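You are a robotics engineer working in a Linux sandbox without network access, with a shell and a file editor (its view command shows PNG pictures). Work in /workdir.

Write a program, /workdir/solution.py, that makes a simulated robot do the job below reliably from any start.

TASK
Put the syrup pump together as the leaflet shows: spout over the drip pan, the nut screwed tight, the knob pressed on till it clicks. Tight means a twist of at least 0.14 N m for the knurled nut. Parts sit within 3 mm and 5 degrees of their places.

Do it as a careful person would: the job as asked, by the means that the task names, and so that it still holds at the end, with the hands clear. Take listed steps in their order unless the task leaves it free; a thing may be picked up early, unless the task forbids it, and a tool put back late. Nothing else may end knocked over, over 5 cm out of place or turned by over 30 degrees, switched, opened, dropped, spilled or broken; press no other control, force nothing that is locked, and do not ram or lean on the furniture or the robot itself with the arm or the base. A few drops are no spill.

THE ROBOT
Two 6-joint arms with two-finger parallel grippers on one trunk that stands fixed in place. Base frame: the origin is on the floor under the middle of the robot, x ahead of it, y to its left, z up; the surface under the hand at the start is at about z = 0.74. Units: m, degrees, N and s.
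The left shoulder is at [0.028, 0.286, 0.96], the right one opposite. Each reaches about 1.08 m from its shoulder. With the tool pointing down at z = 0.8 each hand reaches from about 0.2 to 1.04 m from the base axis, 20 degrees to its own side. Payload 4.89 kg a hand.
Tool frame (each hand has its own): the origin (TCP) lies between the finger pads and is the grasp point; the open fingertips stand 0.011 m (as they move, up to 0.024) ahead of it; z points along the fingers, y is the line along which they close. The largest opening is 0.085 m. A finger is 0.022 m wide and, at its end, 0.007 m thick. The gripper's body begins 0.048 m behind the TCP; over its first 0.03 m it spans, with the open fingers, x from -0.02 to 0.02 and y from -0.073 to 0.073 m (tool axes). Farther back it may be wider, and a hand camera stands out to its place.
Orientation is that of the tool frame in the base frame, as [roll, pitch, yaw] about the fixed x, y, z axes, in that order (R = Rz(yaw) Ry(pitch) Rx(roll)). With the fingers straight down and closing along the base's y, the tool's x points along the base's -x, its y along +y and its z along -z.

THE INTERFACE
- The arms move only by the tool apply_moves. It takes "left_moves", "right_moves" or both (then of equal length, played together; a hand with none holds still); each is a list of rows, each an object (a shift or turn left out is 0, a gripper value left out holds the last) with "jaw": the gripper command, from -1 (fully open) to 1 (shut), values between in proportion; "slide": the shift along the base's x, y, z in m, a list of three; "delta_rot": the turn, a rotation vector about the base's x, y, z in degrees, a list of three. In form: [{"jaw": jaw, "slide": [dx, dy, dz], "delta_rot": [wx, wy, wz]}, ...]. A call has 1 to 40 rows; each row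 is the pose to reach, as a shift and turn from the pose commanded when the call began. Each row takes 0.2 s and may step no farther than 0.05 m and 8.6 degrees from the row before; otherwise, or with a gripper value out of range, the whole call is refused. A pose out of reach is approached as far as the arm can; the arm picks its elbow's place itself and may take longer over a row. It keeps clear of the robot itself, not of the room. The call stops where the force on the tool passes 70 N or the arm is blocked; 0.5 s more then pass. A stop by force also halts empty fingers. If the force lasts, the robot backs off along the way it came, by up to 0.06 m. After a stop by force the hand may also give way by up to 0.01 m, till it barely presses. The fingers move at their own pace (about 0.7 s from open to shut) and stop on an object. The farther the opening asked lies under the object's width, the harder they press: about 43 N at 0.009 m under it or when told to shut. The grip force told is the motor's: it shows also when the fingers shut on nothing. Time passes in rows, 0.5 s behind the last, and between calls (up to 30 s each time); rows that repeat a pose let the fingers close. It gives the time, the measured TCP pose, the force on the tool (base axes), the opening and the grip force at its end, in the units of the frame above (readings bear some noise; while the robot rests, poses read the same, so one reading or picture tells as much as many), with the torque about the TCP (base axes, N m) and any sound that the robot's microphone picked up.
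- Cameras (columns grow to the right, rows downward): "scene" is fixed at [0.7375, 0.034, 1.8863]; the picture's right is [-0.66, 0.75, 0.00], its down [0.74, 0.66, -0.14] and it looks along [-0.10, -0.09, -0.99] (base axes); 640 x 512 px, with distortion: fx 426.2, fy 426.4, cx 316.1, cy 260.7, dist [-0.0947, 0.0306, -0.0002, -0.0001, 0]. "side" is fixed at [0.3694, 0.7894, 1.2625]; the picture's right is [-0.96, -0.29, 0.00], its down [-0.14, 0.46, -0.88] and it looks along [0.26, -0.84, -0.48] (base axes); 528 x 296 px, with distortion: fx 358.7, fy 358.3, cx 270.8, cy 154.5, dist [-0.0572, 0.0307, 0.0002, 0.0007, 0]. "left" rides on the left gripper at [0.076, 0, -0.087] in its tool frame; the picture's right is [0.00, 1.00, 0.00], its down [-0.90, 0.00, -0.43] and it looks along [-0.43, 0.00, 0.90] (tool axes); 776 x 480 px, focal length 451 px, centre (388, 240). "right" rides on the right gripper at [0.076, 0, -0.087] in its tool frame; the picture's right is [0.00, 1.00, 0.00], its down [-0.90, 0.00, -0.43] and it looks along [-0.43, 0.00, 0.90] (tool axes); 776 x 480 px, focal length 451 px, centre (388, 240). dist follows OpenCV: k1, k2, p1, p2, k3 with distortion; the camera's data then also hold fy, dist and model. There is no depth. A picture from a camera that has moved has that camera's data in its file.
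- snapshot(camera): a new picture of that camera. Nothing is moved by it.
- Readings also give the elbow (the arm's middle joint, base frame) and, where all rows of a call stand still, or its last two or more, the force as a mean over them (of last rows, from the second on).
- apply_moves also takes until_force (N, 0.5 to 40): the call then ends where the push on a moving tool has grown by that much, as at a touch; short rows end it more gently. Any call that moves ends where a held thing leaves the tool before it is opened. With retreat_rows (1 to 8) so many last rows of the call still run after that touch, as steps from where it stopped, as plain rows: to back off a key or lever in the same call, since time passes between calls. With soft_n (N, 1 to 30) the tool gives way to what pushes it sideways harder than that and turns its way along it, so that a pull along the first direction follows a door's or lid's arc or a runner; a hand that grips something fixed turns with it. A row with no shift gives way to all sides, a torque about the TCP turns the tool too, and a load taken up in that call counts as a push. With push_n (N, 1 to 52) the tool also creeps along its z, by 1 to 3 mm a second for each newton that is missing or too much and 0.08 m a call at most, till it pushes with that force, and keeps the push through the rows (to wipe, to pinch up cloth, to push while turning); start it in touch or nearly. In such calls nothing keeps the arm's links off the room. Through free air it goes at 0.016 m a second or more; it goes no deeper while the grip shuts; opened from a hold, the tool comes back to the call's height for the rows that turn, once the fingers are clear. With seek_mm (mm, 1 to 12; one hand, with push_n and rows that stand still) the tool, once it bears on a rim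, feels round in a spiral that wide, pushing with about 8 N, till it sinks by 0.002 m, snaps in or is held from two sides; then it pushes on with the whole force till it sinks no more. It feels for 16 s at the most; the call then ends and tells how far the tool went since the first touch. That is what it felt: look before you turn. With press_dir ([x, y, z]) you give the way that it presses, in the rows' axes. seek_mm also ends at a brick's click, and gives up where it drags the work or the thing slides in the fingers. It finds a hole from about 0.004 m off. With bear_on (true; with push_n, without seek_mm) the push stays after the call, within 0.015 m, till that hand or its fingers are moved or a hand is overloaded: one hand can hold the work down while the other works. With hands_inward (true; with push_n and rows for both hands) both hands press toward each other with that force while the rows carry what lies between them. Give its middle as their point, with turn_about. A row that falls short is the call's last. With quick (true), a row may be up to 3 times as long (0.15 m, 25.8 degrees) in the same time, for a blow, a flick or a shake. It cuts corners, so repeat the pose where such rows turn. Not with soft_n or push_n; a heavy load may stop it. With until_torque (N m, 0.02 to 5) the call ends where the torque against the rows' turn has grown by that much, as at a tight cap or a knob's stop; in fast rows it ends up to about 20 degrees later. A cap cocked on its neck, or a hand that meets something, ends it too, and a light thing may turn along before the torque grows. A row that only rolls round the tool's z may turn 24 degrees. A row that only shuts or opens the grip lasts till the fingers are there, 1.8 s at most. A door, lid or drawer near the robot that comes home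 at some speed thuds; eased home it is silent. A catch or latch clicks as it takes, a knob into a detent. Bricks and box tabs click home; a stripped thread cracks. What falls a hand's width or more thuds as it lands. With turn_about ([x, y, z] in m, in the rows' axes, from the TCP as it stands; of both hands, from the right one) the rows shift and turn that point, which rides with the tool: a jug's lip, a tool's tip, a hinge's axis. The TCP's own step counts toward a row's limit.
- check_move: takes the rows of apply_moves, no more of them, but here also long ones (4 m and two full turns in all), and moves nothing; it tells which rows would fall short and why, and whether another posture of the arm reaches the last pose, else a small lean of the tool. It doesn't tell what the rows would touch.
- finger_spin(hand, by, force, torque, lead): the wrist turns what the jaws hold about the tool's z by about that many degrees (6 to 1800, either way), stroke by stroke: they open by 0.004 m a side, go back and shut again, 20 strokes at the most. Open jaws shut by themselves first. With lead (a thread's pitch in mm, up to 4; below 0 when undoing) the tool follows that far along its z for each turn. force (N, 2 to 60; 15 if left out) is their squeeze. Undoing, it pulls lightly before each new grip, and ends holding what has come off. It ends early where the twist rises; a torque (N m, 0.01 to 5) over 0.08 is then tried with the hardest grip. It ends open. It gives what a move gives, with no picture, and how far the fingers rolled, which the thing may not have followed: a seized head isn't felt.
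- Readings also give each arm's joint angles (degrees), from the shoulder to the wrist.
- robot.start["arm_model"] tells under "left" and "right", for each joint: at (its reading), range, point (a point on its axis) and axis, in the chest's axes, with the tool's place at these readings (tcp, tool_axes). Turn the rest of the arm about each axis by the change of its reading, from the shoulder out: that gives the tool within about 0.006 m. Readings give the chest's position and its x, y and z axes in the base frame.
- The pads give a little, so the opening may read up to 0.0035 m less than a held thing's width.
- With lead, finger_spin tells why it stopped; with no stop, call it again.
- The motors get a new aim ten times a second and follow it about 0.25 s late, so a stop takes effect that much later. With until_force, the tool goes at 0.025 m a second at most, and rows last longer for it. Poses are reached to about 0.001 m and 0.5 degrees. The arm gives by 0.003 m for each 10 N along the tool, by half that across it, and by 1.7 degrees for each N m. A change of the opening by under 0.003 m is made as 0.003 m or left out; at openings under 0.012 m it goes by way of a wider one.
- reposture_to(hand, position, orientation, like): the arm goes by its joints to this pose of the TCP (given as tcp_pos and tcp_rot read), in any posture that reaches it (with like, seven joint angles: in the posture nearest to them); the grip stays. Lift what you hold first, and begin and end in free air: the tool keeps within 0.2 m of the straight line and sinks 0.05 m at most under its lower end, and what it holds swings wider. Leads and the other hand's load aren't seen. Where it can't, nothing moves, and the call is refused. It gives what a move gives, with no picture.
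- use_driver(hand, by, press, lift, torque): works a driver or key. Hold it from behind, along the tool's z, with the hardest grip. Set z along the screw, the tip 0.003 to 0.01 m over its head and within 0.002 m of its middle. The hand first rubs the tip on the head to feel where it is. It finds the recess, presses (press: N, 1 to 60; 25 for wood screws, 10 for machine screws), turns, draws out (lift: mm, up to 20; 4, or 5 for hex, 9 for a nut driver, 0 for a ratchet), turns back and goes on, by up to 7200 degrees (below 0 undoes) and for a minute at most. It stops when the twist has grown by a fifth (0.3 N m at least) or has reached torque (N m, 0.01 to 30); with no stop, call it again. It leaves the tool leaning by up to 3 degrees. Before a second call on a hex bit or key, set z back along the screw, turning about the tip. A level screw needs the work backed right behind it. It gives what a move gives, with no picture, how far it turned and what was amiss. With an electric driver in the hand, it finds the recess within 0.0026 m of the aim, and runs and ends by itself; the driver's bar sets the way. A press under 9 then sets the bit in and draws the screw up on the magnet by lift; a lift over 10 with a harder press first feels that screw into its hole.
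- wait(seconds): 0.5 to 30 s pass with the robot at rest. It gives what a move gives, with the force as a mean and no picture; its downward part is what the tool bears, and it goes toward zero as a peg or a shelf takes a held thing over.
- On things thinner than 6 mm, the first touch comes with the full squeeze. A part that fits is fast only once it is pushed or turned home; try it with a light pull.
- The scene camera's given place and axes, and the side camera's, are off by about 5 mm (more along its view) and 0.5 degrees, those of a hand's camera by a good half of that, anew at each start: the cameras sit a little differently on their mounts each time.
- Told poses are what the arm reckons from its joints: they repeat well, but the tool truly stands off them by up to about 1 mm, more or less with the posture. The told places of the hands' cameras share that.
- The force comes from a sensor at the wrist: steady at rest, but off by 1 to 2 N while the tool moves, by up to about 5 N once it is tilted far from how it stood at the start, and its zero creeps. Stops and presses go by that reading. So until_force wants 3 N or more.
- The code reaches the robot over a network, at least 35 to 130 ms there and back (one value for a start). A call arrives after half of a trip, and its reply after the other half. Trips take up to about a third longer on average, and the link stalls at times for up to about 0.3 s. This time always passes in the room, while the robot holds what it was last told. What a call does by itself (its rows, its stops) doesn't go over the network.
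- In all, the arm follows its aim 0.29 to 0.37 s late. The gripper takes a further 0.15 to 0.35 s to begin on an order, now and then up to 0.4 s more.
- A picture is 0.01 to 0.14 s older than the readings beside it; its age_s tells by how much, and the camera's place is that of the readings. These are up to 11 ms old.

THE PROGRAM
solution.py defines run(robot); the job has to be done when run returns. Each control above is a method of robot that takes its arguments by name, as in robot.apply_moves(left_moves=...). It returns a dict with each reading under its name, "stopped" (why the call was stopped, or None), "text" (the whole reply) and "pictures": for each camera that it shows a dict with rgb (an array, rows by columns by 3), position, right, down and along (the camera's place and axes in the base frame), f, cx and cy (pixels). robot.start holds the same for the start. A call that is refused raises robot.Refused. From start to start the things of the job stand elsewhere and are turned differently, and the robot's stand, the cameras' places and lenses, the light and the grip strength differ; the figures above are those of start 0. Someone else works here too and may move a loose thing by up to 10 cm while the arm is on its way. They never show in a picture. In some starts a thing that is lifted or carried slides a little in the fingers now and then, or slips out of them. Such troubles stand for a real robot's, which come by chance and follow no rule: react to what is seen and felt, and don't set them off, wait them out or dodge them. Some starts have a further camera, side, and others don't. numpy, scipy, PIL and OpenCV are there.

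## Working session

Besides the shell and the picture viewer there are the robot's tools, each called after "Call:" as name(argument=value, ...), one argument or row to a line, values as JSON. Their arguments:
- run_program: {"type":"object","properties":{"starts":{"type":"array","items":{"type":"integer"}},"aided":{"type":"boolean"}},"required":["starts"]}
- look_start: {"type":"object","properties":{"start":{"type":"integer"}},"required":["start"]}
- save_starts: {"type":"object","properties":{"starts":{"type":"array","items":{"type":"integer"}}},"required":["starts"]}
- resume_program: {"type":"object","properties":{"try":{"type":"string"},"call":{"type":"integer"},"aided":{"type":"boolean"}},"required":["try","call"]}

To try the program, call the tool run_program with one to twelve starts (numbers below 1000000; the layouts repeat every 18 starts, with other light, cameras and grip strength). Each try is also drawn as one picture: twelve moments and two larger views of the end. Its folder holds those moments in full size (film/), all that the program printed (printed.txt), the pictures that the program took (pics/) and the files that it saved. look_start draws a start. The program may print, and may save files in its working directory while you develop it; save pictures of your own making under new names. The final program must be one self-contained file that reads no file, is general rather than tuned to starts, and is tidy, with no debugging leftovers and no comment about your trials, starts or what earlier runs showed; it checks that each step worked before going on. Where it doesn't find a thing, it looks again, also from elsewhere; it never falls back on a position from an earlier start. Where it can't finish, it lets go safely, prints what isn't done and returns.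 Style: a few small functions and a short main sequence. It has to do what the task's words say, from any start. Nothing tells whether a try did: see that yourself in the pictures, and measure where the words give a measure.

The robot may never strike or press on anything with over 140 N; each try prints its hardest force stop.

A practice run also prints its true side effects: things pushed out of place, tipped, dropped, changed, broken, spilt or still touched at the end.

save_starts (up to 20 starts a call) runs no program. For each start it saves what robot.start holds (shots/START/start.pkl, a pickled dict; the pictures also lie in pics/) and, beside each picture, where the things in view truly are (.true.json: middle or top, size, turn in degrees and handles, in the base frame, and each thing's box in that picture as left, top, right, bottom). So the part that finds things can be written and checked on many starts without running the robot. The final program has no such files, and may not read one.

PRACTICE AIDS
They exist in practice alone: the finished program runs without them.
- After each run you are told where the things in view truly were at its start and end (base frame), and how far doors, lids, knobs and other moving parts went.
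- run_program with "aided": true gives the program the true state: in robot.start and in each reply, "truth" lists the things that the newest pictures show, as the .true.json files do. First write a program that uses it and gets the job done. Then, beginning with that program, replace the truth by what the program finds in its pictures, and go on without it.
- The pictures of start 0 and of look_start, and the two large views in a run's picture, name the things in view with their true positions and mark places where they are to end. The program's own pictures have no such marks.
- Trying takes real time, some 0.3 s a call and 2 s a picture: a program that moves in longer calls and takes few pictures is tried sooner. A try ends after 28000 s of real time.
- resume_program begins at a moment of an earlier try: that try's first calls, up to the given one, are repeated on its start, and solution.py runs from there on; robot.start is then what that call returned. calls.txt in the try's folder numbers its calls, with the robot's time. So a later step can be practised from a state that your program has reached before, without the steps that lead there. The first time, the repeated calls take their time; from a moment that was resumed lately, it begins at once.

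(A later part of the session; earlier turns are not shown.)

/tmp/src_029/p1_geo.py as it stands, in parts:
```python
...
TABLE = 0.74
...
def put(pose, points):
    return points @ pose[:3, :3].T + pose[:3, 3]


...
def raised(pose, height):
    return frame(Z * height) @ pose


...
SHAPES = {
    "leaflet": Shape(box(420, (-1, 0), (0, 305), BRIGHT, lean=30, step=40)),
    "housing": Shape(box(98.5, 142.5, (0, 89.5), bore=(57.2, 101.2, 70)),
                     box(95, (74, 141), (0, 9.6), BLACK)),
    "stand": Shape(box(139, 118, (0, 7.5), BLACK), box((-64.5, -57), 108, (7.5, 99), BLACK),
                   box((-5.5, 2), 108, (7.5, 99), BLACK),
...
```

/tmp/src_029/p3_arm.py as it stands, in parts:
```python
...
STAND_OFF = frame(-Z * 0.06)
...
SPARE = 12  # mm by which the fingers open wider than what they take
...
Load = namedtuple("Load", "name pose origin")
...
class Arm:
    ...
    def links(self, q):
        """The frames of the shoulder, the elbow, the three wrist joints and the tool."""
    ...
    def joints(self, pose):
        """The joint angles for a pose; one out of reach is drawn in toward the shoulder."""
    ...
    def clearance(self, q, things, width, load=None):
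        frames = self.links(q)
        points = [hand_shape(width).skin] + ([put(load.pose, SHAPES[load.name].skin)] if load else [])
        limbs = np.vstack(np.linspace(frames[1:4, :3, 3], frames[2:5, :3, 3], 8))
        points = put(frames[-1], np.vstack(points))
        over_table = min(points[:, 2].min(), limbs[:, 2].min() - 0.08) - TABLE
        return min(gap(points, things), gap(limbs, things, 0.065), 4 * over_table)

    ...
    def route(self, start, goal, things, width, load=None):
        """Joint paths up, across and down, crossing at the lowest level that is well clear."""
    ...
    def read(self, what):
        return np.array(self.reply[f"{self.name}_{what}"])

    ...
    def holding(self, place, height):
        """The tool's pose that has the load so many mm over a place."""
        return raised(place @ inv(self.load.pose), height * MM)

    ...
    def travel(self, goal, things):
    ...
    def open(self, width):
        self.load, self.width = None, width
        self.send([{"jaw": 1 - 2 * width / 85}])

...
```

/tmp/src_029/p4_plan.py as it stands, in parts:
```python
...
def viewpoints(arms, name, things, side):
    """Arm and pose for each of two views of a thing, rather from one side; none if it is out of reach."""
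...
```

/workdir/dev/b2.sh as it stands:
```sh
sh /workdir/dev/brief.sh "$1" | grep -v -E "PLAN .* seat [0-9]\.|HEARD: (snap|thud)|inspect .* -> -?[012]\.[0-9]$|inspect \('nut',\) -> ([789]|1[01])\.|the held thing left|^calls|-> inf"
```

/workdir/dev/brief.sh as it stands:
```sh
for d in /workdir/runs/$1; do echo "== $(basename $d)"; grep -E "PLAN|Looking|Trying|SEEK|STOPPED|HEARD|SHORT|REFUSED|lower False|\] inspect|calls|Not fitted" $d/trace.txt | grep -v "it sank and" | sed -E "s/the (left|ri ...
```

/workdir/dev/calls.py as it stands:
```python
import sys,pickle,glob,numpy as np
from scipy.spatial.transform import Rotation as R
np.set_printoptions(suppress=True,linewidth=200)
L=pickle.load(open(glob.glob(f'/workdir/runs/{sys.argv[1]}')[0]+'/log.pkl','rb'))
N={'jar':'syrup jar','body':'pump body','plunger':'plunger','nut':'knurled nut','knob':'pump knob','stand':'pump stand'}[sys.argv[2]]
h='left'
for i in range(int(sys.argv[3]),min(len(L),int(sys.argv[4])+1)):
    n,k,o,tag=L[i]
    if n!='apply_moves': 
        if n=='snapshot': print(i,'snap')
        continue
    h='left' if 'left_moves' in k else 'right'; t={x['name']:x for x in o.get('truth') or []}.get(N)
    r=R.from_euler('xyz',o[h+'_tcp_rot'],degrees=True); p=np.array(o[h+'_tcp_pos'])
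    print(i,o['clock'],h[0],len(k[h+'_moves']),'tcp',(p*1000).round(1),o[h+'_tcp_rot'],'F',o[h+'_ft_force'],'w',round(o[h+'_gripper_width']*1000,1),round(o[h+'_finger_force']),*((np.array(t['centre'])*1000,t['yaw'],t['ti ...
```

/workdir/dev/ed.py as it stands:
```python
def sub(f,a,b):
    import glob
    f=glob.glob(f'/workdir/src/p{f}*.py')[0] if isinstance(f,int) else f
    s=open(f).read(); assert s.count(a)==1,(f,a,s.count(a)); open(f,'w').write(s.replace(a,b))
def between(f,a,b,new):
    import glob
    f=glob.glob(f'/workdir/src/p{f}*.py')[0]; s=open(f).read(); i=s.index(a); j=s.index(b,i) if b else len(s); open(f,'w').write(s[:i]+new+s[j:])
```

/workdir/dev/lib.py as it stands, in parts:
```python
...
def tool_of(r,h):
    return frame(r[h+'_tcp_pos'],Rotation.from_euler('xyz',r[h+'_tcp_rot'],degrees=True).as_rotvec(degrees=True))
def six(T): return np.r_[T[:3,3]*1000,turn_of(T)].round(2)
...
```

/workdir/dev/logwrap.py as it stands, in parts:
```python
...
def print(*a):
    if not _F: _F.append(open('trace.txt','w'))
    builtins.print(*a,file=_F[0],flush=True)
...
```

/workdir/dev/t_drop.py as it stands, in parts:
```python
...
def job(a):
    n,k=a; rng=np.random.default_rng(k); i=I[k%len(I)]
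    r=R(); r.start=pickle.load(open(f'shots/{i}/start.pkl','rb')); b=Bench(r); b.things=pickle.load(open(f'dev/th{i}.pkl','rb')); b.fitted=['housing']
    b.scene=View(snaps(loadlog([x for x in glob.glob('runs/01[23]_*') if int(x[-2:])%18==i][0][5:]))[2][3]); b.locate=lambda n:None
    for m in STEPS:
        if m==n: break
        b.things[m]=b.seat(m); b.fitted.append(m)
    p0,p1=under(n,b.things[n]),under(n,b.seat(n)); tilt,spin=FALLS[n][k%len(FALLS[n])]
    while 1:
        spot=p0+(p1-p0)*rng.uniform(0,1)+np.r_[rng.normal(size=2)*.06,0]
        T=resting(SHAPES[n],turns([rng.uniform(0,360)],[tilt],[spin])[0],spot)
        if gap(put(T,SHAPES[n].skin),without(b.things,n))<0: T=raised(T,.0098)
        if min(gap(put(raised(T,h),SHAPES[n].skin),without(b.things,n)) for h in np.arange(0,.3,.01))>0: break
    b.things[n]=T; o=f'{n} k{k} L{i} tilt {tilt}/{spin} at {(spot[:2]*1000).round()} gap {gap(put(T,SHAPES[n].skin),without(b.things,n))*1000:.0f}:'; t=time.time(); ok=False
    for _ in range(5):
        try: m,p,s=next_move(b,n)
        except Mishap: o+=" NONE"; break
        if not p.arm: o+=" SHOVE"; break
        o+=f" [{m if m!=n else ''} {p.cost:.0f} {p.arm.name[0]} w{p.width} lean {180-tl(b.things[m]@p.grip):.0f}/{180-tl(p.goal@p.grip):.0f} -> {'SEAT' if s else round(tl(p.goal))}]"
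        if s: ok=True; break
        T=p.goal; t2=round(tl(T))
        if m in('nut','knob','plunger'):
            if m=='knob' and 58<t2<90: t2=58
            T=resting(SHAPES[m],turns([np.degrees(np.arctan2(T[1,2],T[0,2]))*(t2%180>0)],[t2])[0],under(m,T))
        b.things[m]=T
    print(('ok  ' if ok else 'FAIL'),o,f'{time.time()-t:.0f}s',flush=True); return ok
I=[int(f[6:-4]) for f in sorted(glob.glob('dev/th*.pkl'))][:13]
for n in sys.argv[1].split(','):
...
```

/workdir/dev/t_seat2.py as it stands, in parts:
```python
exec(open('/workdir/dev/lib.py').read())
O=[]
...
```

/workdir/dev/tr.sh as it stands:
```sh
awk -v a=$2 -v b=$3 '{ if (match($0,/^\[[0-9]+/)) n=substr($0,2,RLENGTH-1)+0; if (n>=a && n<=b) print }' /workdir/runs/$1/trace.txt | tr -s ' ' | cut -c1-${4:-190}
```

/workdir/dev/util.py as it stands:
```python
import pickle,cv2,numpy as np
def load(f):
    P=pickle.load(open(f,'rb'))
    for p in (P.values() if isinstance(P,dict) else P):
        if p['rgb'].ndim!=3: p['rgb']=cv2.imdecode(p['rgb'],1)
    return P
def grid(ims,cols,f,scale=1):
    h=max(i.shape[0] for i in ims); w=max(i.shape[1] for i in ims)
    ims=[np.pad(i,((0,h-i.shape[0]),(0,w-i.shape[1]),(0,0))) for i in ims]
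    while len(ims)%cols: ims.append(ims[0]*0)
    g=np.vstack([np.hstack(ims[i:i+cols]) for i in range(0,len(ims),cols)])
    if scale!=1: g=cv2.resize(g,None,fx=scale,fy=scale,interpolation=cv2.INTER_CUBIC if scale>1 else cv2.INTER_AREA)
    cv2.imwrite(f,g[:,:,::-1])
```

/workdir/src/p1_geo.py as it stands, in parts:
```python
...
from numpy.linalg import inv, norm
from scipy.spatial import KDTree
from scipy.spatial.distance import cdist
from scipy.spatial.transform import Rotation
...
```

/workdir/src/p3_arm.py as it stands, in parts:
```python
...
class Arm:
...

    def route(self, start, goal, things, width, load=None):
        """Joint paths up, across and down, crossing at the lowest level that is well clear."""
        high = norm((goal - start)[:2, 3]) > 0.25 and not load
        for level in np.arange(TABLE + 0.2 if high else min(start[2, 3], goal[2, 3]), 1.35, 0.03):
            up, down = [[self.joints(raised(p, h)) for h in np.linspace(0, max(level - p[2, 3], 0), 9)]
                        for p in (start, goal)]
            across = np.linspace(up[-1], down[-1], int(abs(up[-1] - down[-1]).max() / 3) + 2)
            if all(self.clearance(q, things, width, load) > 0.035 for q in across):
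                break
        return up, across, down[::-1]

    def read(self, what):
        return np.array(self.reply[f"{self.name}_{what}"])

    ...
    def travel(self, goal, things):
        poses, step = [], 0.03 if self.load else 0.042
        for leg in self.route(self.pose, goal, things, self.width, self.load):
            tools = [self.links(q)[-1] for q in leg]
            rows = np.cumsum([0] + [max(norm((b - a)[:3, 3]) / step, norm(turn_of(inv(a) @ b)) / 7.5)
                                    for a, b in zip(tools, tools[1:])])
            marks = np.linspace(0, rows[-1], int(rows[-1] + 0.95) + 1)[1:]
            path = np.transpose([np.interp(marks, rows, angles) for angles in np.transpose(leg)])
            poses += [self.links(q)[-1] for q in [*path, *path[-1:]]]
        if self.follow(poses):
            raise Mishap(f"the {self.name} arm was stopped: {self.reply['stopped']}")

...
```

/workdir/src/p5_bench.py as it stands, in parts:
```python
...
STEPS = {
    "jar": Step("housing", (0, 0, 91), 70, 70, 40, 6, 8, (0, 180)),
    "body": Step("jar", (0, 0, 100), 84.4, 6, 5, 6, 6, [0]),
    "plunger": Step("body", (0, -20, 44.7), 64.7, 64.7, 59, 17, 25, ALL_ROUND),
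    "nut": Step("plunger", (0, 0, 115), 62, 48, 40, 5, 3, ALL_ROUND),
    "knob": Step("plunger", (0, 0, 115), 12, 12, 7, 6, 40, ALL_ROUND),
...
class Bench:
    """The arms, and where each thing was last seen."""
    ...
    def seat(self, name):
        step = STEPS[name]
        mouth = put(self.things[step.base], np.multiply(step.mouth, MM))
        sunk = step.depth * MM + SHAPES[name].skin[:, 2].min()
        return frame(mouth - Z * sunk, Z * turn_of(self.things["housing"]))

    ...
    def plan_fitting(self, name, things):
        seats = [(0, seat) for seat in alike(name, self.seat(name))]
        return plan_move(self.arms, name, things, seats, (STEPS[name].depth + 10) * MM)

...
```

Call:
run_program(
  starts=[138,139,140,141,142,143,144,145,146,147,148,149],
  aided=true,
)

```text
start 138: the program ran to its end; ended at 1337 s after 616 calls; force stops 0; side effects: sy plunger was dropped, not set down; sy nut was dropped, not set down; sy jar was dropped, not set down; sy pump was dropped, not set down; picture: runs/033_start138/film.png
truly, at the start (base frame, m): syrup jar middle [0.738, 0.258, 0.79], turned 55.0 degrees; pump body middle [0.998, 0.052, 0.766], turned 3.0 degrees; plunger middle [0.905, -0.271, 0.805], turned -70.0 degrees; knurled nut middle [0.851, 0.243, 0.749], turned -27.0 degrees; pump knob middle [0.75, -0.316, 0.754], turned 147.0 degrees
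truly, at the end (base frame, m): syrup jar middle [0.82, -0.02, 0.81], turned -91.0 degrees; pump body middle [0.789, -0.019, 0.841], turned -92.0 degrees; plunger middle [0.84, -0.02, 0.897], turned 79.0 degrees; knurled nut middle [0.84, -0.021, 0.902], turned -168.0 degrees; pump knob middle [0.841, -0.02, 0.957], turned -98.0 degrees
The pump is put together.

start 139: the program ran to its end; ended at 1478 s after 744 calls; force stops 0; side effects: sy nut on the floor; sy jar was dropped, not set down; sy nut was dropped, not set down; sy plunger was dropped, not set down; picture: runs/033_start139/film.png
truly, at the start (base frame, m): syrup jar middle [0.479, 0.334, 0.79], turned 127.0 degrees; pump body middle [0.597, -0.146, 0.766], turned -156.0 degrees; plunger middle [0.773, -0.167, 0.805], turned -89.0 degrees; knurled nut middle [0.76, 0.326, 0.749], turned 168.0 degrees; pump knob middle [0.47, -0.256, 0.754], turned 128.0 degrees; pump stand middle [0.772, -0.119, 0.79], turned -89.0 degrees
truly, at the end (base frame, m): syrup jar middle [0.67, 0.03, 0.81], turned 89.0 degrees; pump body middle [0.638, 0.031, 0.841], turned -91.0 degrees; plunger middle [0.689, 0.03, 0.898], turned -102.0 degrees; knurled nut middle [-1.697, -1.334, 0.019], turned 64.0 degrees; pump knob middle [0.47, -0.256, 0.754], turned 128.0 degrees
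Not fitted: nut, knob.

start 140: the program ran to its end; ended at 1356 s after 603 calls; force stops 0; side effects: sy jar was dropped, not set down; sy pump was dropped, not set down; sy plunger was dropped, not set down; sy nut was dropped, not set down; picture: runs/033_start140/film.png
truly, at the start (base frame, m): syrup jar middle [0.803, 0.537, 0.79], turned 53.0 degrees; pump body middle [0.642, 0.119, 0.765], turned -76.0 degrees; plunger middle [0.946, -0.059, 0.805], turned -121.0 degrees; knurled nut middle [0.761, 0.37, 0.749], turned -165.0 degrees; pump knob middle [0.868, -0.245, 0.754], turned -161.0 degrees
truly, at the end (base frame, m): syrup jar middle [0.82, 0.08, 0.81], turned 89.0 degrees; pump body middle [0.788, 0.081, 0.841], turned -92.0 degrees; plunger middle [0.839, 0.079, 0.897], turned -20.0 degrees; knurled nut middle [0.839, 0.079, 0.902], turned -165.0 degrees; pump knob middle [0.839, 0.079, 0.957], turned 102.0 degrees
The pump is put together.

start 141: the program ran to its end; ended at 2069 s after 792 calls; force stops 0; side effects: sy knob on the floor; sy nut was dropped, not set down; sy pump was dropped, not set down; sy jar was dropped, not set down; sy plunger was dropped, not set down; picture: runs/033_start141/film.png
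truly, at the start (base frame, m): syrup jar middle [0.761, 0.296, 0.79], turned -73.0 degrees; pump body middle [0.737, -0.129, 0.821], turned 165.0 degrees; plunger middle [0.805, -0.288, 0.805], turned -90.0 degrees; knurled nut middle [0.557, 0.204, 0.749], turned 64.0 degrees; pump knob middle [0.838, -0.434, 0.754], turned 113.0 degrees; pump stand middle [0.805, -0.24, 0.79], turned -90.0 degrees
truly, at the end (base frame, m): syrup jar middle [0.77, -0.071, 0.81], turned 90.0 degrees; pump body middle [0.738, -0.07, 0.841], turned -91.0 degrees; plunger middle [0.789, -0.071, 0.898], turned 8.0 degrees; knurled nut middle [0.789, -0.071, 0.902], turned -130.0 degrees; pump knob middle [-0.075, 1.606, 0.017], turned 1.0 degrees; leaflet middle [1.042, 0.072, 0.873], turned -93.0 degrees; pump stand middle [0.805, -0.24, 0.79], turned -90.0 degrees
ABORT

start 142: the program ran to its end; ended at 1684 s after 761 calls; force stops 0; side effects: sy nut was dropped, not set down; sy pump was dropped, not set down; picture: runs/033_start142/film.png
truly, at the start (base frame, m): syrup jar middle [0.748, 0.195, 0.79], turned 84.0 degrees; pump body middle [0.751, -0.307, 0.766], turned -112.0 degrees; plunger middle [0.884, -0.167, 0.805], turned -64.0 degrees; knurled nut middle [0.714, 0.352, 0.749], turned -52.0 degrees; pump knob middle [0.555, -0.112, 0.754], turned -177.0 degrees
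truly, at the end (base frame, m): syrup jar middle [0.719, -0.021, 0.81], turned -90.0 degrees; pump body middle [0.688, -0.02, 0.841], turned -91.0 degrees; plunger middle [0.739, -0.021, 0.897], turned 74.0 degrees; knurled nut middle [0.739, -0.021, 0.902], turned -111.0 degrees; pump knob middle [0.738, -0.022, 0.957], turned -20.0 degrees
The pump is put together.

start 143: the program ran to its end; ended at 1628 s after 544 calls; force stops 0; side effects: none; picture: runs/033_start143/film.png
truly, at the start (base frame, m): syrup jar middle [0.684, 0.315, 0.79], turned 89.0 degrees; pump body middle [0.834, -0.136, 0.807], turned -163.0 degrees; plunger middle [0.755, -0.288, 0.805], turned -90.0 degrees; knurled nut middle [0.71, 0.133, 0.749], turned 30.0 degrees; pump knob middle [0.65, -0.384, 0.754], turned -106.0 degrees; pump stand middle [0.755, -0.24, 0.79], turned -90.0 degrees
truly, at the end (base frame, m): syrup jar middle [1.14, 0.413, 0.768], turned 163.0 degrees; pump body middle [0.834, -0.136, 0.807], turned -163.0 degrees; plunger middle [0.755, -0.288, 0.805], turned -90.0 degrees; knurled nut middle [0.714, 0.118, 0.749], turned 46.0 degrees; pump knob middle [0.65, -0.384, 0.754], turned -106.0 degrees
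Not fitted: jar, body, plunger, nut, knob.

start 144: the program ran to its end; ended at 1945 s after 753 calls; force stops 0; side effects: sy pump was dropped, not set down; sy jar was dropped, not set down; sy nut was dropped, not set down; picture: runs/033_start144/film.png
truly, at the start (base frame, m): syrup jar middle [0.633, 0.136, 0.79], turned -14.0 degrees; pump body middle [0.712, -0.427, 0.766], turned -15.0 degrees; plunger middle [0.647, -0.256, 0.805], turned -69.0 degrees; knurled nut middle [0.514, 0.292, 0.749], turned 163.0 degrees; pump knob middle [0.411, -0.365, 0.754], turned -57.0 degrees; pump stand middle [0.63, -0.211, 0.79], turned -69.0 degrees
truly, at the end (base frame, m): syrup jar middle [0.62, -0.02, 0.81], turned 89.0 degrees; pump body middle [0.59, -0.019, 0.841], turned -92.0 degrees; plunger middle [0.64, -0.02, 0.898], turned 70.0 degrees; knurled nut middle [0.641, -0.021, 0.902], turned 174.0 degrees; pump knob middle [0.607, -0.156, 0.854], turned -56.0 degrees; pump stand middle [0.628, -0.211, 0.79], turned -69.0 degrees; leaflet middle [0.955, 0.124, 0.873], turned -96.0 degrees
ABORT

start 145: the program ran to its end; ended at 2299 s after 820 calls; force stops 0; side effects: sy nut was dropped, not set down; sy plunger was dropped, not set down; sy pump was dropped, not set down; picture: runs/033_start145/film.png
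truly, at the start (base frame, m): syrup jar middle [0.837, 0.078, 0.79], turned 20.0 degrees; pump body middle [0.703, -0.175, 0.772], turned 167.0 degrees; plunger middle [0.79, -0.173, 0.806], turned -103.0 degrees; knurled nut middle [0.805, 0.188, 0.749], turned -164.0 degrees; pump knob middle [0.801, -0.308, 0.754], turned 17.0 degrees; pump stand middle [0.793, -0.123, 0.79], turned -103.0 degrees; leaflet middle [1.023, 0.148, 0.873], turned -91.0 degrees
truly, at the end (base frame, m): syrup jar middle [0.72, 0.08, 0.81], turned -91.0 degrees; pump body middle [0.688, 0.081, 0.841], turned -92.0 degrees; plunger middle [0.739, 0.079, 0.898], turned 134.0 degrees; knurled nut middle [0.739, 0.079, 0.902], turned 58.0 degrees; pump knob middle [1.192, -0.225, 0.757], turned 162.0 degrees; leaflet middle [1.023, 0.148, 0.873], turned -91.0 degrees; pump stand middle [0.82, -0.158, 0.79], turned -109.0 degrees
ABORT

start 146: the program ran to its end; ended at 983 s after 290 calls; force stops 0; side effects: none; picture: runs/033_start146/film.png
truly, at the start (base frame, m): syrup jar middle [0.691, 0.046, 0.79], turned 74.0 degrees; pump body middle [0.881, 0.023, 0.766], turned -177.0 degrees; plunger middle [0.713, -0.334, 0.805], turned -76.0 degrees; knurled nut middle [0.57, 0.175, 0.749], turned 37.0 degrees; pump knob middle [0.642, -0.586, 0.754], turned -123.0 degrees; pump stand middle [0.702, -0.288, 0.79], turned -76.0 degrees
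truly, at the end (base frame, m): syrup jar middle [0.77, -0.12, 0.81], turned 90.0 degrees; pump body middle [0.936, -0.018, 0.817], turned -117.0 degrees; plunger middle [0.713, -0.334, 0.805], turned -76.0 degrees; knurled nut middle [0.57, 0.175, 0.749], turned 37.0 degrees; pump knob middle [0.642, -0.586, 0.754], turned -123.0 degrees; pump stand middle [0.702, -0.288, 0.79], turned -76.0 degrees
ABORT

start 147: the program ran to its end; ended at 2024 s after 738 calls; force stops 0; side effects: sy nut was dropped, not set down; sy plunger was dropped, not set down; sy pump was dropped, not set down; picture: runs/033_start147/film.png
truly, at the start (base frame, m): syrup jar middle [0.82, 0.186, 0.79], turned 71.0 degrees; pump body middle [0.821, 0.077, 0.766], turned 93.0 degrees; plunger middle [0.761, -0.277, 0.805], turned -71.0 degrees; knurled nut middle [0.826, 0.274, 0.749], turned 115.0 degrees; pump knob middle [0.957, -0.293, 0.754], turned -10.0 degrees; pump stand middle [0.745, -0.232, 0.79], turned -71.0 degrees
truly, at the end (base frame, m): syrup jar middle [0.82, -0.07, 0.81], turned 89.0 degrees; pump body middle [0.789, -0.069, 0.841], turned -92.0 degrees; plunger middle [0.839, -0.071, 0.898], turned 94.0 degrees; knurled nut middle [0.84, -0.071, 0.902], turned 51.0 degrees; pump knob middle [1.251, -0.428, 0.754], turned 140.0 degrees; leaflet middle [1.104, 0.009, 0.873], turned -79.0 degrees; pump stand middle [0.745, -0.232, 0.79], turned -70.0 degrees
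ABORT

start 148: the program ran to its end; ended at 1640 s after 775 calls; force stops 0; side effects: sy jar was dropped, not set down; sy plunger was dropped, not set down; sy nut was dropped, not set down; sy pump was dropped, not set down; picture: runs/033_start148/film.png
truly, at the start (base frame, m): syrup jar middle [0.743, 0.335, 0.79], turned 133.0 degrees; pump body middle [0.816, 0.225, 0.766], turned 142.0 degrees; plunger middle [0.806, -0.199, 0.805], turned -105.0 degrees; knurled nut middle [0.928, 0.489, 0.749], turned 55.0 degrees; pump knob middle [0.811, -0.318, 0.754], turned -4.0 degrees; pump stand middle [0.818, -0.153, 0.79], turned -105.0 degrees
truly, at the end (base frame, m): syrup jar middle [0.82, 0.03, 0.81], turned 89.0 degrees; pump body middle [0.789, 0.031, 0.841], turned -92.0 degrees; plunger middle [0.84, 0.029, 0.897], turned -19.0 degrees; knurled nut middle [0.84, 0.029, 0.902], turned -23.0 degrees; pump knob middle [0.84, 0.029, 0.957], turned -20.0 degrees
The pump is put together.

start 149: the program ran to its end; ended at 2354 s after 905 calls; force stops 0; side effects: sy pump was dropped, not set down; sy plunger was dropped, not set down; sy jar was dropped, not set down; sy nut was dropped, not set down; picture: runs/033_start149/film.png
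truly, at the start (base frame, m): syrup jar middle [0.908, 0.342, 0.79], turned 154.0 degrees; pump body middle [0.817, -0.273, 0.772], turned 63.0 degrees; plunger middle [0.882, -0.204, 0.806], turned -56.0 degrees; knurled nut middle [0.759, 0.211, 0.749], turned -10.0 degrees; pump knob middle [0.826, -0.541, 0.754], turned 18.0 degrees
truly, at the end (base frame, m): syrup jar middle [0.77, -0.02, 0.81], turned -91.0 degrees; pump body middle [0.74, -0.019, 0.841], turned -92.0 degrees; plunger middle [0.791, -0.021, 0.898], turned -135.0 degrees; knurled nut middle [0.791, -0.021, 0.902], turned 30.0 degrees; pump knob middle [0.844, -0.153, 0.768], turned 24.0 degrees; pump stand middle [0.86, -0.169, 0.79], turned -59.0 degrees
ABORT
```

```bash
cd /workdir; cat src/p[1-9]*.py > solution.py; sh dev/b2.sh '033_*' | grep -v -E "^Looking|SEEK" | cut -c1-110
```

```text
== 033_start138
[44 134s] PLAN DROPPED jar [825.  89. 942.]
[124 290s] PLAN body ASIDE 3.9 left 27 [  0. -20. -30.] lean 26 26
[168 413s] PLAN DROPPED body [689. 107. 975.]
[266 620s] PLAN DROPPED plunger [ 885. -154. 1006.]
[362 801s] PLAN DROPPED nut [ 854.   37. 1009.]
[379 834s] PLAN nut ASIDE 7.0 left 37 [2. 1. 0.] lean 30 60
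[547 1230s] PLAN DROPPED knob [ 818. -189. 1024.]
== 033_start139
[44 131s] PLAN DROPPED jar [665.  58. 936.]
[293 689s] PLAN DROPPED plunger [ 762. -119. 1005.]
Trying again: the plunger left the fingers
Trying again: the plunger left the fingers
[474 1038s] PLAN DROPPED nut [ 697.   47. 1009.]
[490 1071s] PLAN nut ASIDE 7.2 left 37 [-1. -2.  0.] lean 30 60
Trying again: the nut is nowhere to be seen
Trying again: the nut is nowhere to be seen
Trying again: the nut is nowhere to be seen
Trying again: the nut is nowhere to be seen
Trying again: the nut is nowhere to be seen
Trying again: the nut is nowhere to be seen
Trying again: the nut is nowhere to be seen
Not fitted: nut, knob.
== 033_start140
[46 140s] PLAN DROPPED jar [821.  79. 930.]
[141 349s] PLAN DROPPED body [770.  80. 989.]
[244 586s] PLAN DROPPED plunger [ 858.   55. 1006.]
[344 787s] PLAN DROPPED nut [ 826.  246. 1018.]
[360 820s] PLAN nut ASIDE 6.3 left 37 [3. 2. 1.] lean 45 45
[499 1133s] PLAN DROPPED knob [ 839.   79. 1013.]
[516 1162s] PLAN knob ASIDE 10.5 right 39 [ 6.  4. 10.] lean 45 55
== 033_start141
[35 115s] PLAN body ASIDE 0.2 right 27 [  0. -20.  25.] lean 38 49
[79 238s] PLAN DROPPED jar [804. 100. 937.]
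[206 489s] PLAN DROPPED body [ 614. -247.  995.]
[306 717s] PLAN DROPPED plunger [ 790.  -70. 1006.]
[407 922s] PLAN DROPPED nut [ 777.  -44. 1009.]
[541 1225s] PLAN DROPPED knob [ 837. -265. 1015.]
Trying again: the knob is nowhere to be seen
Trying again: the knob is nowhere to be seen
Trying again: the knob is nowhere to be seen
[733 1861s] PLAN SHOVE knob
Trying again: no hand gets at the knob
[775 2000s] PLAN SHOVE knob
Trying again: no hand gets at the knob
== 033_start142
[44 132s] PLAN DROPPED jar [728.   6. 929.]
[92 241s] PLAN SHOVE jar
[220 514s] PLAN DROPPED body [ 745. -138.  956.]
[228 525s] inspect ('body',) -> 8.2
[328 774s] PLAN DROPPED plunger [ 780.  -54. 1011.]
[392 902s]   lower False [ 3.8 -2.2 60.5]
Trying again: the fingers missed the nut
[492 1101s] PLAN DROPPED nut [ 715.  235. 1015.]
[509 1134s] PLAN nut ASIDE 7.8 left 37 [ 6. -4. -3.] lean 45 45
[686 1556s] PLAN DROPPED knob [ 624.  -88. 1015.]
== 033_start143
[43 136s] PLAN DROPPED jar [742.  41. 938.]
[87 224s] PLAN SHOVE jar
[138 348s] PLAN SHOVE jar
[197 516s] PLAN SHOVE jar
[283 866s] PLAN SHOVE jar
[368 1206s] PLAN SHOVE jar
[419 1339s] PLAN SHOVE jar
[460 1440s] PLAN SHOVE jar
[501 1516s] PLAN SHOVE jar
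[542 1609s] PLAN SHOVE jar
Trying again: no hand gets at the jar
Not fitted: jar, body, plunger, nut, knob.
== 033_start144
[46 138s] PLAN DROPPED jar [635. 103. 932.]
[145 353s] PLAN DROPPED body [611. -84. 999.]
[215 495s] inspect ('body',) -> 4.9
[303 714s] PLAN DROPPED plunger [ 656. -124. 1009.]
[411 916s] PLAN DROPPED nut [ 614.  133. 1026.]
[427 948s] PLAN nut ASIDE 7.3 left 37 [1. 2. 0.] lean 30 60
[569 1267s] PLAN DROPPED knob [ 631.  -77. 1030.]
[600 1344s] PLAN knob seat 13.1 left 39 [-8. -4. 22.] lean 60 60
Trying again: the knob has been moved
[668 1603s] PLAN SHOVE knob
Trying again: no hand gets at the knob
[730 1867s] PLAN SHOVE knob
Trying again: no hand gets at the knob
== 033_start145
[257 940s] PLAN DROPPED body [693.  67. 991.]
[274 988s] PLAN body seat 13.1 left 27 [  9. -22.  28.] lean 45 75
[299 1067s]   lower False [-0.2 -0.4 86.9]
Trying again: the plunger left the fingers
[391 1268s] PLAN DROPPED plunger [ 737.   80. 1008.]
[412 1316s] PLAN plunger ASIDE 13.2 right 19 [-5.  0. 12.] lean 0 0
Trying again: the plunger left the fingers
[435 1387s] PLAN plunger ASIDE 12.7 right 19 [-5.  0. 12.] lean 1 0
Trying again: the plunger left the fingers
[501 1554s]   lower False [ 0.1  0.9 60.7]
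[572 1681s] PLAN DROPPED nut [ 781.  143. 1009.]
[701 1981s] PLAN DROPPED knob [ 798.  -95. 1021.]
[718 2009s] PLAN knob ASIDE 3.8 right 39 [-2.  4. 18.] lean 15 32
Trying again: the knob left the fingers
[738 2077s] PLAN knob ASIDE 7.9 right 39 [-4.  6. 10.] lean 45 55
== 033_start146
[46 146s] PLAN DROPPED jar [ 764. -106.  929.]
[175 435s] PLAN DROPPED body [ 857.    8. 1004.]
[233 696s] PLAN SHOVE body
[278 locate body] SHORT left hand out of reach, approached as far as the arm can: row 3 (row 3: the arm would 
Trying again: the body is nowhere to be seen
== 033_start147
[43 134s] PLAN DROPPED jar [836. 130. 934.]
[139 348s] PLAN DROPPED body [791. -70. 988.]
[238 565s] PLAN DROPPED plunger [ 836.  -89. 1008.]
[255 600s] PLAN SHOVE plunger
Trying again: no hand gets at the plunger
[263 642s] PLAN SHOVE plunger
Trying again: no hand gets at the plunger
[271 685s] PLAN SHOVE plunger
Trying again: no hand gets at the plunger
[279 727s] PLAN SHOVE plunger
Trying again: no hand gets at the plunger
[287 769s] PLAN SHOVE plunger
Trying again: no hand gets at the plunger
[295 812s] PLAN SHOVE plunger
Trying again: no hand gets at the plunger
[303 854s] PLAN SHOVE plunger
Trying again: no hand gets at the plunger
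[311 897s] PLAN SHOVE plunger
[416 1134s] PLAN DROPPED nut [ 863.  103. 1014.]
[545 1420s] PLAN DROPPED knob [ 911. -188. 1015.]
[601 1600s] PLAN SHOVE knob
Trying again: no hand gets at the knob
Trying again: the knob is nowhere to be seen
Trying again: the knob is nowhere to be seen
Trying again: the knob is nowhere to be seen
== 033_start148
[43 132s] PLAN DROPPED jar [804. 217. 939.]
[139 335s] PLAN DROPPED body [ 857.  140. 1040.]
[155 376s] PLAN body ASIDE 3.7 left 27 [  0. -20. -30.] lean 10 11
Trying again: the body left the fingers
[218 ] SHORT right hand out of reach, approached as far as the arm can: row 2 (row 2: the arm would meet the o
[221 ] SHORT right hand out of reach, approached as far as the arm can: row 1 (row 1: the arm would meet the o
[292 675s] PLAN DROPPED plunger [ 829.  -70. 1001.]
[300 684s] inspect ('plunger',) -> 46.2
[446 943s] PLAN DROPPED nut [ 835.   45. 1009.]
[495 1041s] PLAN nut ASIDE 7.1 left 37 [2. 1. 0.] lean 30 60
Trying again: the knob has been moved
[678 1442s] PLAN DROPPED knob [ 857. -113. 1021.]
[695 1469s] PLAN knob ASIDE 7.1 right 39 [ 6. -4. 10.] lean 45 55
== 033_start149
[43 135s] PLAN DROPPED jar [883. 222. 930.]
[142 360s] PLAN DROPPED body [737. -68. 986.]
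[158 402s] PLAN SHOVE body
[264 658s] PLAN DROPPED plunger [ 868. -184. 1006.]
Trying again: the fingers missed the plunger
Trying again: the plunger left the fingers
Trying again: the fingers missed the plunger
[356 842s] PLAN plunger seat 10.2 right 12 [ -9.  -2. 100.] lean 19 75
Trying again: the plunger left the fingers
[381 893s] PLAN plunger ASIDE 11.3 right 12 [-10.  -3.  97.] lean 15 15
Trying again: the fingers missed the plunger
[399 948s] PLAN plunger ASIDE 11.5 right 12 [-10.  -3.  97.] lean 15 15
Trying again: the fingers missed the plunger
[417 1004s] PLAN plunger ASIDE 11.6 right 12 [-10.  -3.  97.] lean 15 15
Trying again: the plunger left the fingers
[525 1233s] PLAN DROPPED nut [ 792.  113. 1015.]
[541 1265s] PLAN nut ASIDE 7.0 left 37 [ 2. -1.  0.] lean 30 60
[681 1580s] PLAN DROPPED knob [ 802.  -48. 1014.]
Trying again: the knob is nowhere to be seen
Trying again: the knob is nowhere to be seen
[839 2109s] PLAN SHOVE knob
Trying again: no hand gets at the knob
Trying again: the knob is nowhere to be seen
```

```bash
cd /workdir; python3 dev/calls.py 033_start139 nut 494 530 | cut -c1-175; sh dev/tr.sh 033_start143 43 290 | cut -c1-170
```

```text
495 snap
496 1095.3 l 1 tcp [690.8 219.8 810.9] [180.0, 29.7, -59.9] F [0.4, -0.5, 0.1] w 48.9 0 [674. 249. 749.] -76.0 180 in [ 1. -0. 70.]  
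497 1098.6 l 13 tcp [678.6 241.  767.6] [-180.0, 30.1, -59.8] F [0.5, -0.6, 0.1] w 48.9 0 [674. 249. 749.] -76.0 180 in [ 1. -0. 21.]  
498 1100.5 l 1 tcp [678.6 241.  767.6] [-180.0, 30.1, -59.8] F [0.3, -0.5, 0.1] w 36.9 42 [674. 249. 749.] -76.0 180 in [ 1. -0. 21.]  
499 1103.4 l 11 tcp [678.3 241.2 818.4] [-180.0, 30.1, -59.8] F [-0.2, -0.2, -1.3] w 36.9 43 [674. 249. 800.] -76.0 180 in [ 2. -0. 20.]  
501 snap
502 1110.1 l 19 tcp [566.5 278.9 868.2] [-179.9, -59.5, -150.2] F [0.0, -2.7, -1.4] w 36.9 43 [550. 270. 859.] 121.0 90 in [ 2.  1. 21.]  
503 1114.7 l 20 tcp [566.5 278.8 788.7] [180.0, -59.5, -150.2] F [0.4, -3.0, -0.5] w 36.9 43 [550. 270. 780.] 121.0 90 in [ 2.  1. 21.]  
504 1116.9 l 13 tcp [566.2 279.2 767.6] [180.0, -59.5, -150.1] F [0.3, -3.1, 0.5] w 36.9 43 [550. 270. 758.] 121.0 90 in [ 1.  0. 21.] STOP 
505 1118.1 l 1 tcp [566.2 279.2 767.6] [180.0, -59.5, -150.2] F [0.2, -2.9, -0.1] w 48.9 0 [549. 271. 759.] 120.0 90 in [ 2.  1. 21.]  
506 1119.8 l 5 tcp [610.9 305.3 798.2] [180.0, -59.5, -150.2] F [0.0, -2.7, -0.5] w 49.2 0 [549. 271. 759.] 120.0 90 in [ 2.  1. 81.]  
507 1124.4 l 19 tcp [ 300.6  649.6 1120. ] [-179.7, -0.2, -150.0] F [-0.1, -0.2, -0.7] w 49.2 0 [549. 271. 759.] 120.0 90 in [ -27. -450.  363.]  
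508 snap
509 1129.2 l 17 tcp [469.4 346.8 966.2] [-179.9, -0.1, 90.0] F [-0.6, 0.3, -0.2] w 48.9 0 [549. 271. 759.] 120.0 90 in [-76.  80. 207.]  
511 snap
512 1132.2 l 5 tcp [630.2 347.6 965.9] [179.9, 0.0, 90.1] F [-0.7, 0.1, -0.1] w 48.9 0 [549. 271. 759.] 120.0 90 in [-76. -82. 207.]  
514 snap
515 1140.6 l 9 tcp [ 608.5   37.8 1013.8] [179.9, 45.1, 89.6] F [-0.6, -0.5, -0.6] w 48.9 0 [549. 271. 759.] 120.0 90 in [345. -61.  15.]  
517 snap
518 1143.5 l 5 tcp [ 767.7   37.6 1012.7] [180.0, 45.1, 90.2] F [-1.1, -0.6, -0.5] w 48.9 0 [549. 271. 759.] 120.0 90 in [ 345. -218.   13.]  
520 snap
521 1146.6 l 1 tcp [ 767.6   37.6 1012.8] [179.9, 45.1, 90.1] F [-1.1, -0.3, -0.5] w 48.9 0 [549. 271. 759.] 120.0 90 in [ 345. -218.   13.]  
522 1151.4 l 20 tcp [ 509.1  249.6 1019.4] [179.8, -45.2, 29.3] F [0.5, 2.0, 0.4] w 49.2 0 [549. 271. 759.] 120.0 90 in [-153.    0.  216.]  
523 1153.2 l 6 tcp [508.6 249.4 808.4] [179.8, -45.1, 29.3] F [0.5, 2.1, -0.1] w 48.9 0 [549. 271. 759.] 120.0 90 in [-3.  1. 67.]  
525 snap
526 1155.8 l 1 tcp [516.5 252.2 801.4] [179.9, -45.0, 29.3] F [0.1, 1.6, -0.5] w 48.9 0 [549. 271. 759.] 120.0 90 in [-3. -1. 57.]  
527 1159.0 l 13 tcp [546.3 269.1 767. ] [179.9, -45.0, 29.8] F [0.3, 1.9, -0.2] w 48.9 0 [549. 271. 759.] 120.0 90 in [-3. -0.  8.]  
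528 1161.0 l 1 tcp [546.2 269.1 767.1] [179.9, -45.0, 29.8] F [0.1, 1.5, -0.1] w 37.2 43 [550. 271. 759.] 120.0 90 in [-3.  0.  9.]  
529 1163.8 l 11 tcp [546.5 269.3 817.5] [179.9, -45.0, 29.8] F [0.3, 1.8, -1.4] w 36.9 0 [520. 284. 766.] 170.0 108 in [-48. -26.  25.]  
[43 insert jar] HEARD: thud
[43 136s] PLAN DROPPED jar [742. 41. 938.]
Looking whether it fell into its seat: the jar left the fingers
[51 147s] inspect 0.2 sh 0.30 moved 1.8mm 0.4d jar [718.9 -70.2 882.9] yaw 90.2 tilt 0.1 ERR [-273.1 -253.2 114.9] yaw 58.0 tilt 90
[51 147s] inspect ('jar',) -> inf
[87 224s] locate 11.4 sh 0.78 moved 0.0mm 0.1d jar [993.2 183.2 767.7] yaw -67.3 tilt 90.1 ERR [ 1.2 0.2 -0.3] yaw 58.0 tilt 90
[87 224s] locate 3.1 sh 0.88 moved 4.5mm 0.2d leaflet [1022.6 -156.7 872.7] yaw 90.4 tilt 0.1
[87 224s] PLAN SHOVE jar
[138 348s] locate 10.9 sh 0.78 moved 0.2mm 0.2d jar [1011.4 222.3 768. ] yaw -131.6 tilt 90.2 ERR [ 0.4 0.3 -0. ] yaw 56.0 tilt 90
[138 348s] locate 3.6 sh 0.87 moved 1.9mm 0.1d leaflet [1021.3 -156.6 874.2] yaw 90.3 tilt 0.1
[138 348s] PLAN SHOVE jar
[197 516s] locate 9.9 sh 0.73 moved 0.1mm 0.1d jar [1028.5 259.9 768.9] yaw 50.3 tilt 89.8 ERR [ 0.5 -0.1 0.9] yaw 54.0 tilt 90
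[197 516s] locate 10.4 sh 0.76 moved 0.0mm 0.0d jar [1028.8 260. 768.1] yaw -146.8 tilt 90.1 ERR [ 0.8 -0. 0.1] yaw 54.0 tilt 90
[197 516s] PLAN SHOVE jar
[283 866s] locate 9.7 sh 0.72 moved 0.6mm 0.4d jar [1043.9 298.5 768.6] yaw -81.4 tilt 90.0 ERR [-0.1 0.5 0.6] yaw 52.0 tilt 90
[283 866s] locate 10.0 sh 0.73 moved 0.1mm 0.1d jar [1044.3 298.5 768.2] yaw -78.0 tilt 89.9 ERR [0.3 0.5 0.2] yaw 52.0 tilt 90
[283 866s] locate 4.3 sh 0.56 moved 0.4mm 0.2d jar [ 745.4 -215.7 802.5] yaw 90.6 tilt 90.6 ERR [-298.6 -513.7 34.5] yaw 52.0 tilt 90
[283 866s] locate 3.0 sh 0.46 moved 1.2mm 0.8d jar [363.9 400.4 796.9] yaw 118.9 tilt 101.5 ERR [-680.1 102.4 28.9] yaw 52.0 tilt 90
[283 866s] locate 4.8 sh 0.61 moved 0.5mm 0.4d jar [ 739.2 -224.7 779.6] yaw -142.9 tilt 102.9 ERR [-304.8 -522.7 11.6] yaw 52.0 tilt 90
[283 866s] locate 2.2 sh 0.48 moved 0.4mm 0.0d jar [ 941.4 -403.7 877.2] yaw 167.3 tilt 37.9 ERR [-102.6 -701.7 109.2] yaw 52.0 tilt 90
[283 866s] PLAN SHOVE jar
```

View /workdir/runs/033_start143/film.png

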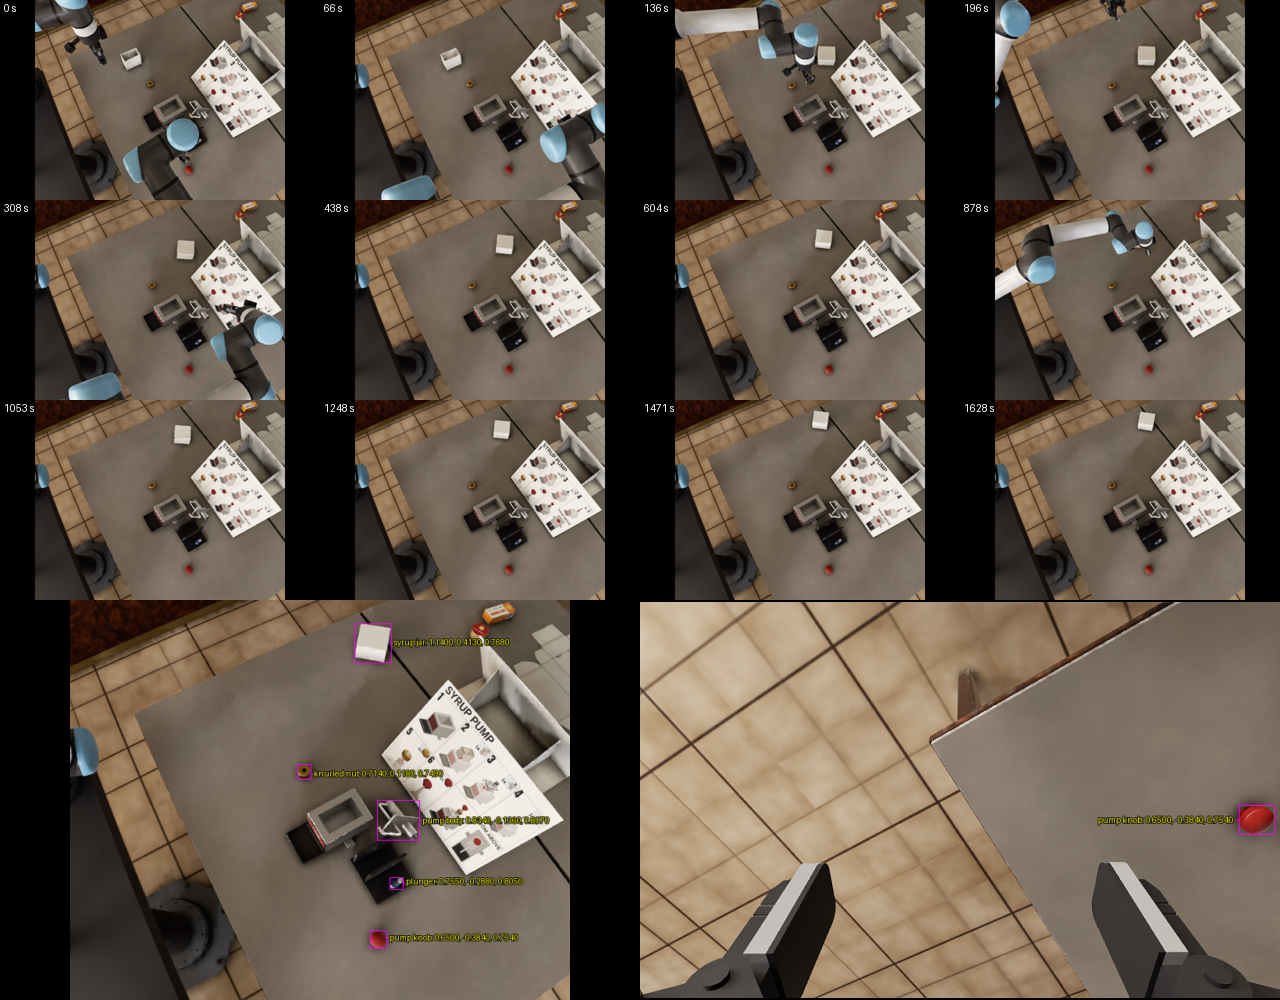

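```bash
cd /workdir; cp -r src /tmp/src_032; grep -n "route(" src/*.py dev/*.py; python3 - <<'E'
exec(open('dev/ed.py').read())
between(3,'    def route(self, start','    def read(self, what)','''    def route(self, goal, things):
        """Joint paths up, across and down, well clear of the things; a load is carried low."""
        def at_level(tool, level):
            return self.joints(raised(tool, level - tool[2, 3]))

        def lowest(tool):
            floor = low if self.load else max(low, tool[2, 3])
            blocked = (level for level in np.arange(floor, 1.25, 0.02)[::-1]
                       if self.clearance(at_level(tool, level), things, self.width, self.load) < 0.03)
            return next(blocked, floor - 0.02) + 0.02

        far = norm((goal - self.pose)[:2, 3]) > 0.25
        low = TABLE + 0.2 if far and not self.load else min(self.pose[2, 3], goal[2, 3])
        first, last = self.joints(self.pose), self.joints(goal)
        tools = [self.links(q)[-1] for q in np.linspace(first, last, int(abs(last - first).max() / 2.5) + 2)]
        levels = maximum_filter1d([lowest(tool) for tool in tools], 3)
        up, down = [[at_level(tools[end], level) for level in np.linspace(tools[end][2, 3], levels[end], 9)]
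                    for end in (0, -1)]
        return up, list(map(at_level, tools, levels)), down[::-1]

''')
sub(3,"self.route(self.pose, goal, things, self.width, self.load)","self.route(goal, things)")
sub(1,"from scipy.spatial import KDTree\n","from scipy.ndimage import maximum_filter1d\nfrom scipy.spatial import KDTree\n")
E
cat > dev/t_route.py <<'E'
"""plays whole jobs on a kinematic dummy: clearance, limits and height of the routes"""
exec(open('/workdir/dev/lib.py').read())
class R: pass
def job(i):
    r=R(); r.start=pickle.load(open(f'shots/{i}/start.pkl','rb')); b=Bench(r); b.things=pickle.load(open(f'dev/th{i}.pkl','rb')); b.fitted=['housing']; o=f'L{i}'
    def setp(a,T): a.reply=dict(a.reply,**{a.name+'_tcp_pos':T[:3,3],a.name+'_tcp_rot':Rotation.from_matrix(T[:3,:3]).as_euler('xyz',degrees=True)})
    def go(a,goal):
        P=[]; a.follow=lambda poses:P.extend(poses); t=time.time(); s=a.pose; a.travel(goal,b.things); t=time.time()-t; P=[s]+P
        Q=[a.joints(p) for p in P]; Q=[q for u,v in zip(Q,Q[1:]) for q in (u,(u+v)/2)]+Q[-1:]
        c=[a.clearance(q,b.things,a.width,a.load) for q in Q]; setp(a,goal)
        d=np.array([norm((v-u)[:3,3]) for u,v in zip(P,P[1:])])
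        h=np.array([put(p@a.load.pose,SHAPES[a.load.name].skin)[:,2].min()-TABLE for p in P[1:]]) if a.load else 0*d
        return f"c{min(c)*1000:.0f}/{min(c[0],c[-1])*1000:.0f}"*bool(min(c)<min(c[0],c[-1],.028)-.001)+' LIMIT'*bool(max(map(a.stretch,P))==np.inf)+(f" h{h@d/d.sum()*1000:.0f}/{h.max()*1000:.0f} {t:.1f}s" if a.load else '')
    for n in STEPS:
        p=b.plan_fitting(n,b.things)
        if p.arm:
            a=p.arm; a.width=p.width+SPARE; a.load=None; setp(a,a.home); T=b.things[n]@p.grip; o+=f' | {n} '
            for w,pose in viewpoints([a],n,b.things,(0,0,0)): o+=go(a,pose)
            o+=go(a,T@STAND_OFF); del b.things[n]; a.width=p.width; a.load=Load(n,inv(p.grip),None); setp(a,raised(T,.05))
            o+=go(a,a.holding(p.goal,STEPS[n].depth+20)); a.load=None; b.things[n]=b.seat(n); setp(a,p.goal@p.grip@STAND_OFF); o+=go(a,a.home)
        b.things[n]=b.seat(n); b.fitted.append(n)
    print(o,flush=True)
Pool(2).map(job,[int(f[6:-4]) for f in sorted(glob.glob('dev/th*.pkl'))],1)
E
time OMP_NUM_THREADS=1 OPENBLAS_NUM_THREADS=1 python3 dev/t_route.py
```

```text
src/p3_arm.py:109:    def route(self, start, goal, things, width, load=None):
src/p3_arm.py:170:        for leg in self.route(self.pose, goal, things, self.width, self.load):
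L1 | jar  h117/130 0.4s | body  h119/158 0.5s | plunger  h146/199 0.8s | nut  h184/250 0.3s | knob  h143/250 0.7s
L0 | jar  h116/129 0.4s | body  h132/159 0.7s | plunger  h146/198 0.6s | nut  h124/250 0.6s | knob  h135/250 1.1s
L12 | jar  h89/130 0.4s | plunger  h144/197 0.4s | nut  h145/250 0.4s | knob  h157/250 0.3s
L10 | jar  h116/130 0.8s | body  h133/168 0.4s | plunger  h151/197 0.2s | nut  h155/251 1.1s | knob  h165/249 0.2s
L14 | jar  h78/130 0.4s | body  h138/170 0.4s | plunger  h153/198 0.2s | nut  h133/251 0.8s | knob  h135/250 0.3s
L15 | jar  LIMIT h107/190 0.3s | body  h143/162 0.5s | plunger  h150/197 0.1s | nut  h127/250 0.9s | knob  h141/249 0.4s
L17 | jar  h81/130 0.3s | body  h141/171 0.4s | plunger  h153/198 0.1s | nut  h172/251 0.1s | knob  h159/250 0.3s
L2 | jar  h112/130 0.8s | body  h123/168 0.6s | plunger  h147/199 0.3s | nut  h139/251 0.2s | knob  h127/250 0.4s
L3 | jar  h108/131 0.3s | body  h142/171 1.0s | plunger  h132/197 0.4s | nut  h130/250 0.4s | knob  h167/249 0.1s
L4 | jar  h105/131 0.9s | body  h135/170 1.4s | plunger  h147/198 0.6s | nut  LIMIT h109/250 1.0s LIMIT | knob  h155/250 0.3s
L5 | jar  h89/131 0.3s | body  h124/163 1.3s | plunger  h151/197 0.2s | nut  h148/250 0.6s | knob  h124/250 0.3s
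L6 | jar  h98/130 0.3s | body  h93/156 0.8s | plunger  h127/197 0.4s | nut  h147/251 0.2s | knob  h128/250 0.4s
L8 | jar  h97/131 0.4s | body  h118/170 0.5s | plunger  h152/199 0.4s | nut  h138/251 1.5s | knob  h148/250 0.9s
L9 | jar  h105/131 0.3s | body  h133/161 0.9s | plunger  h151/197 0.2s | nut  h178/250 0.6s | knob  h161/249 0.3s
real	1m51.762s
user	3m24.417s
sys	0m3.388s
```

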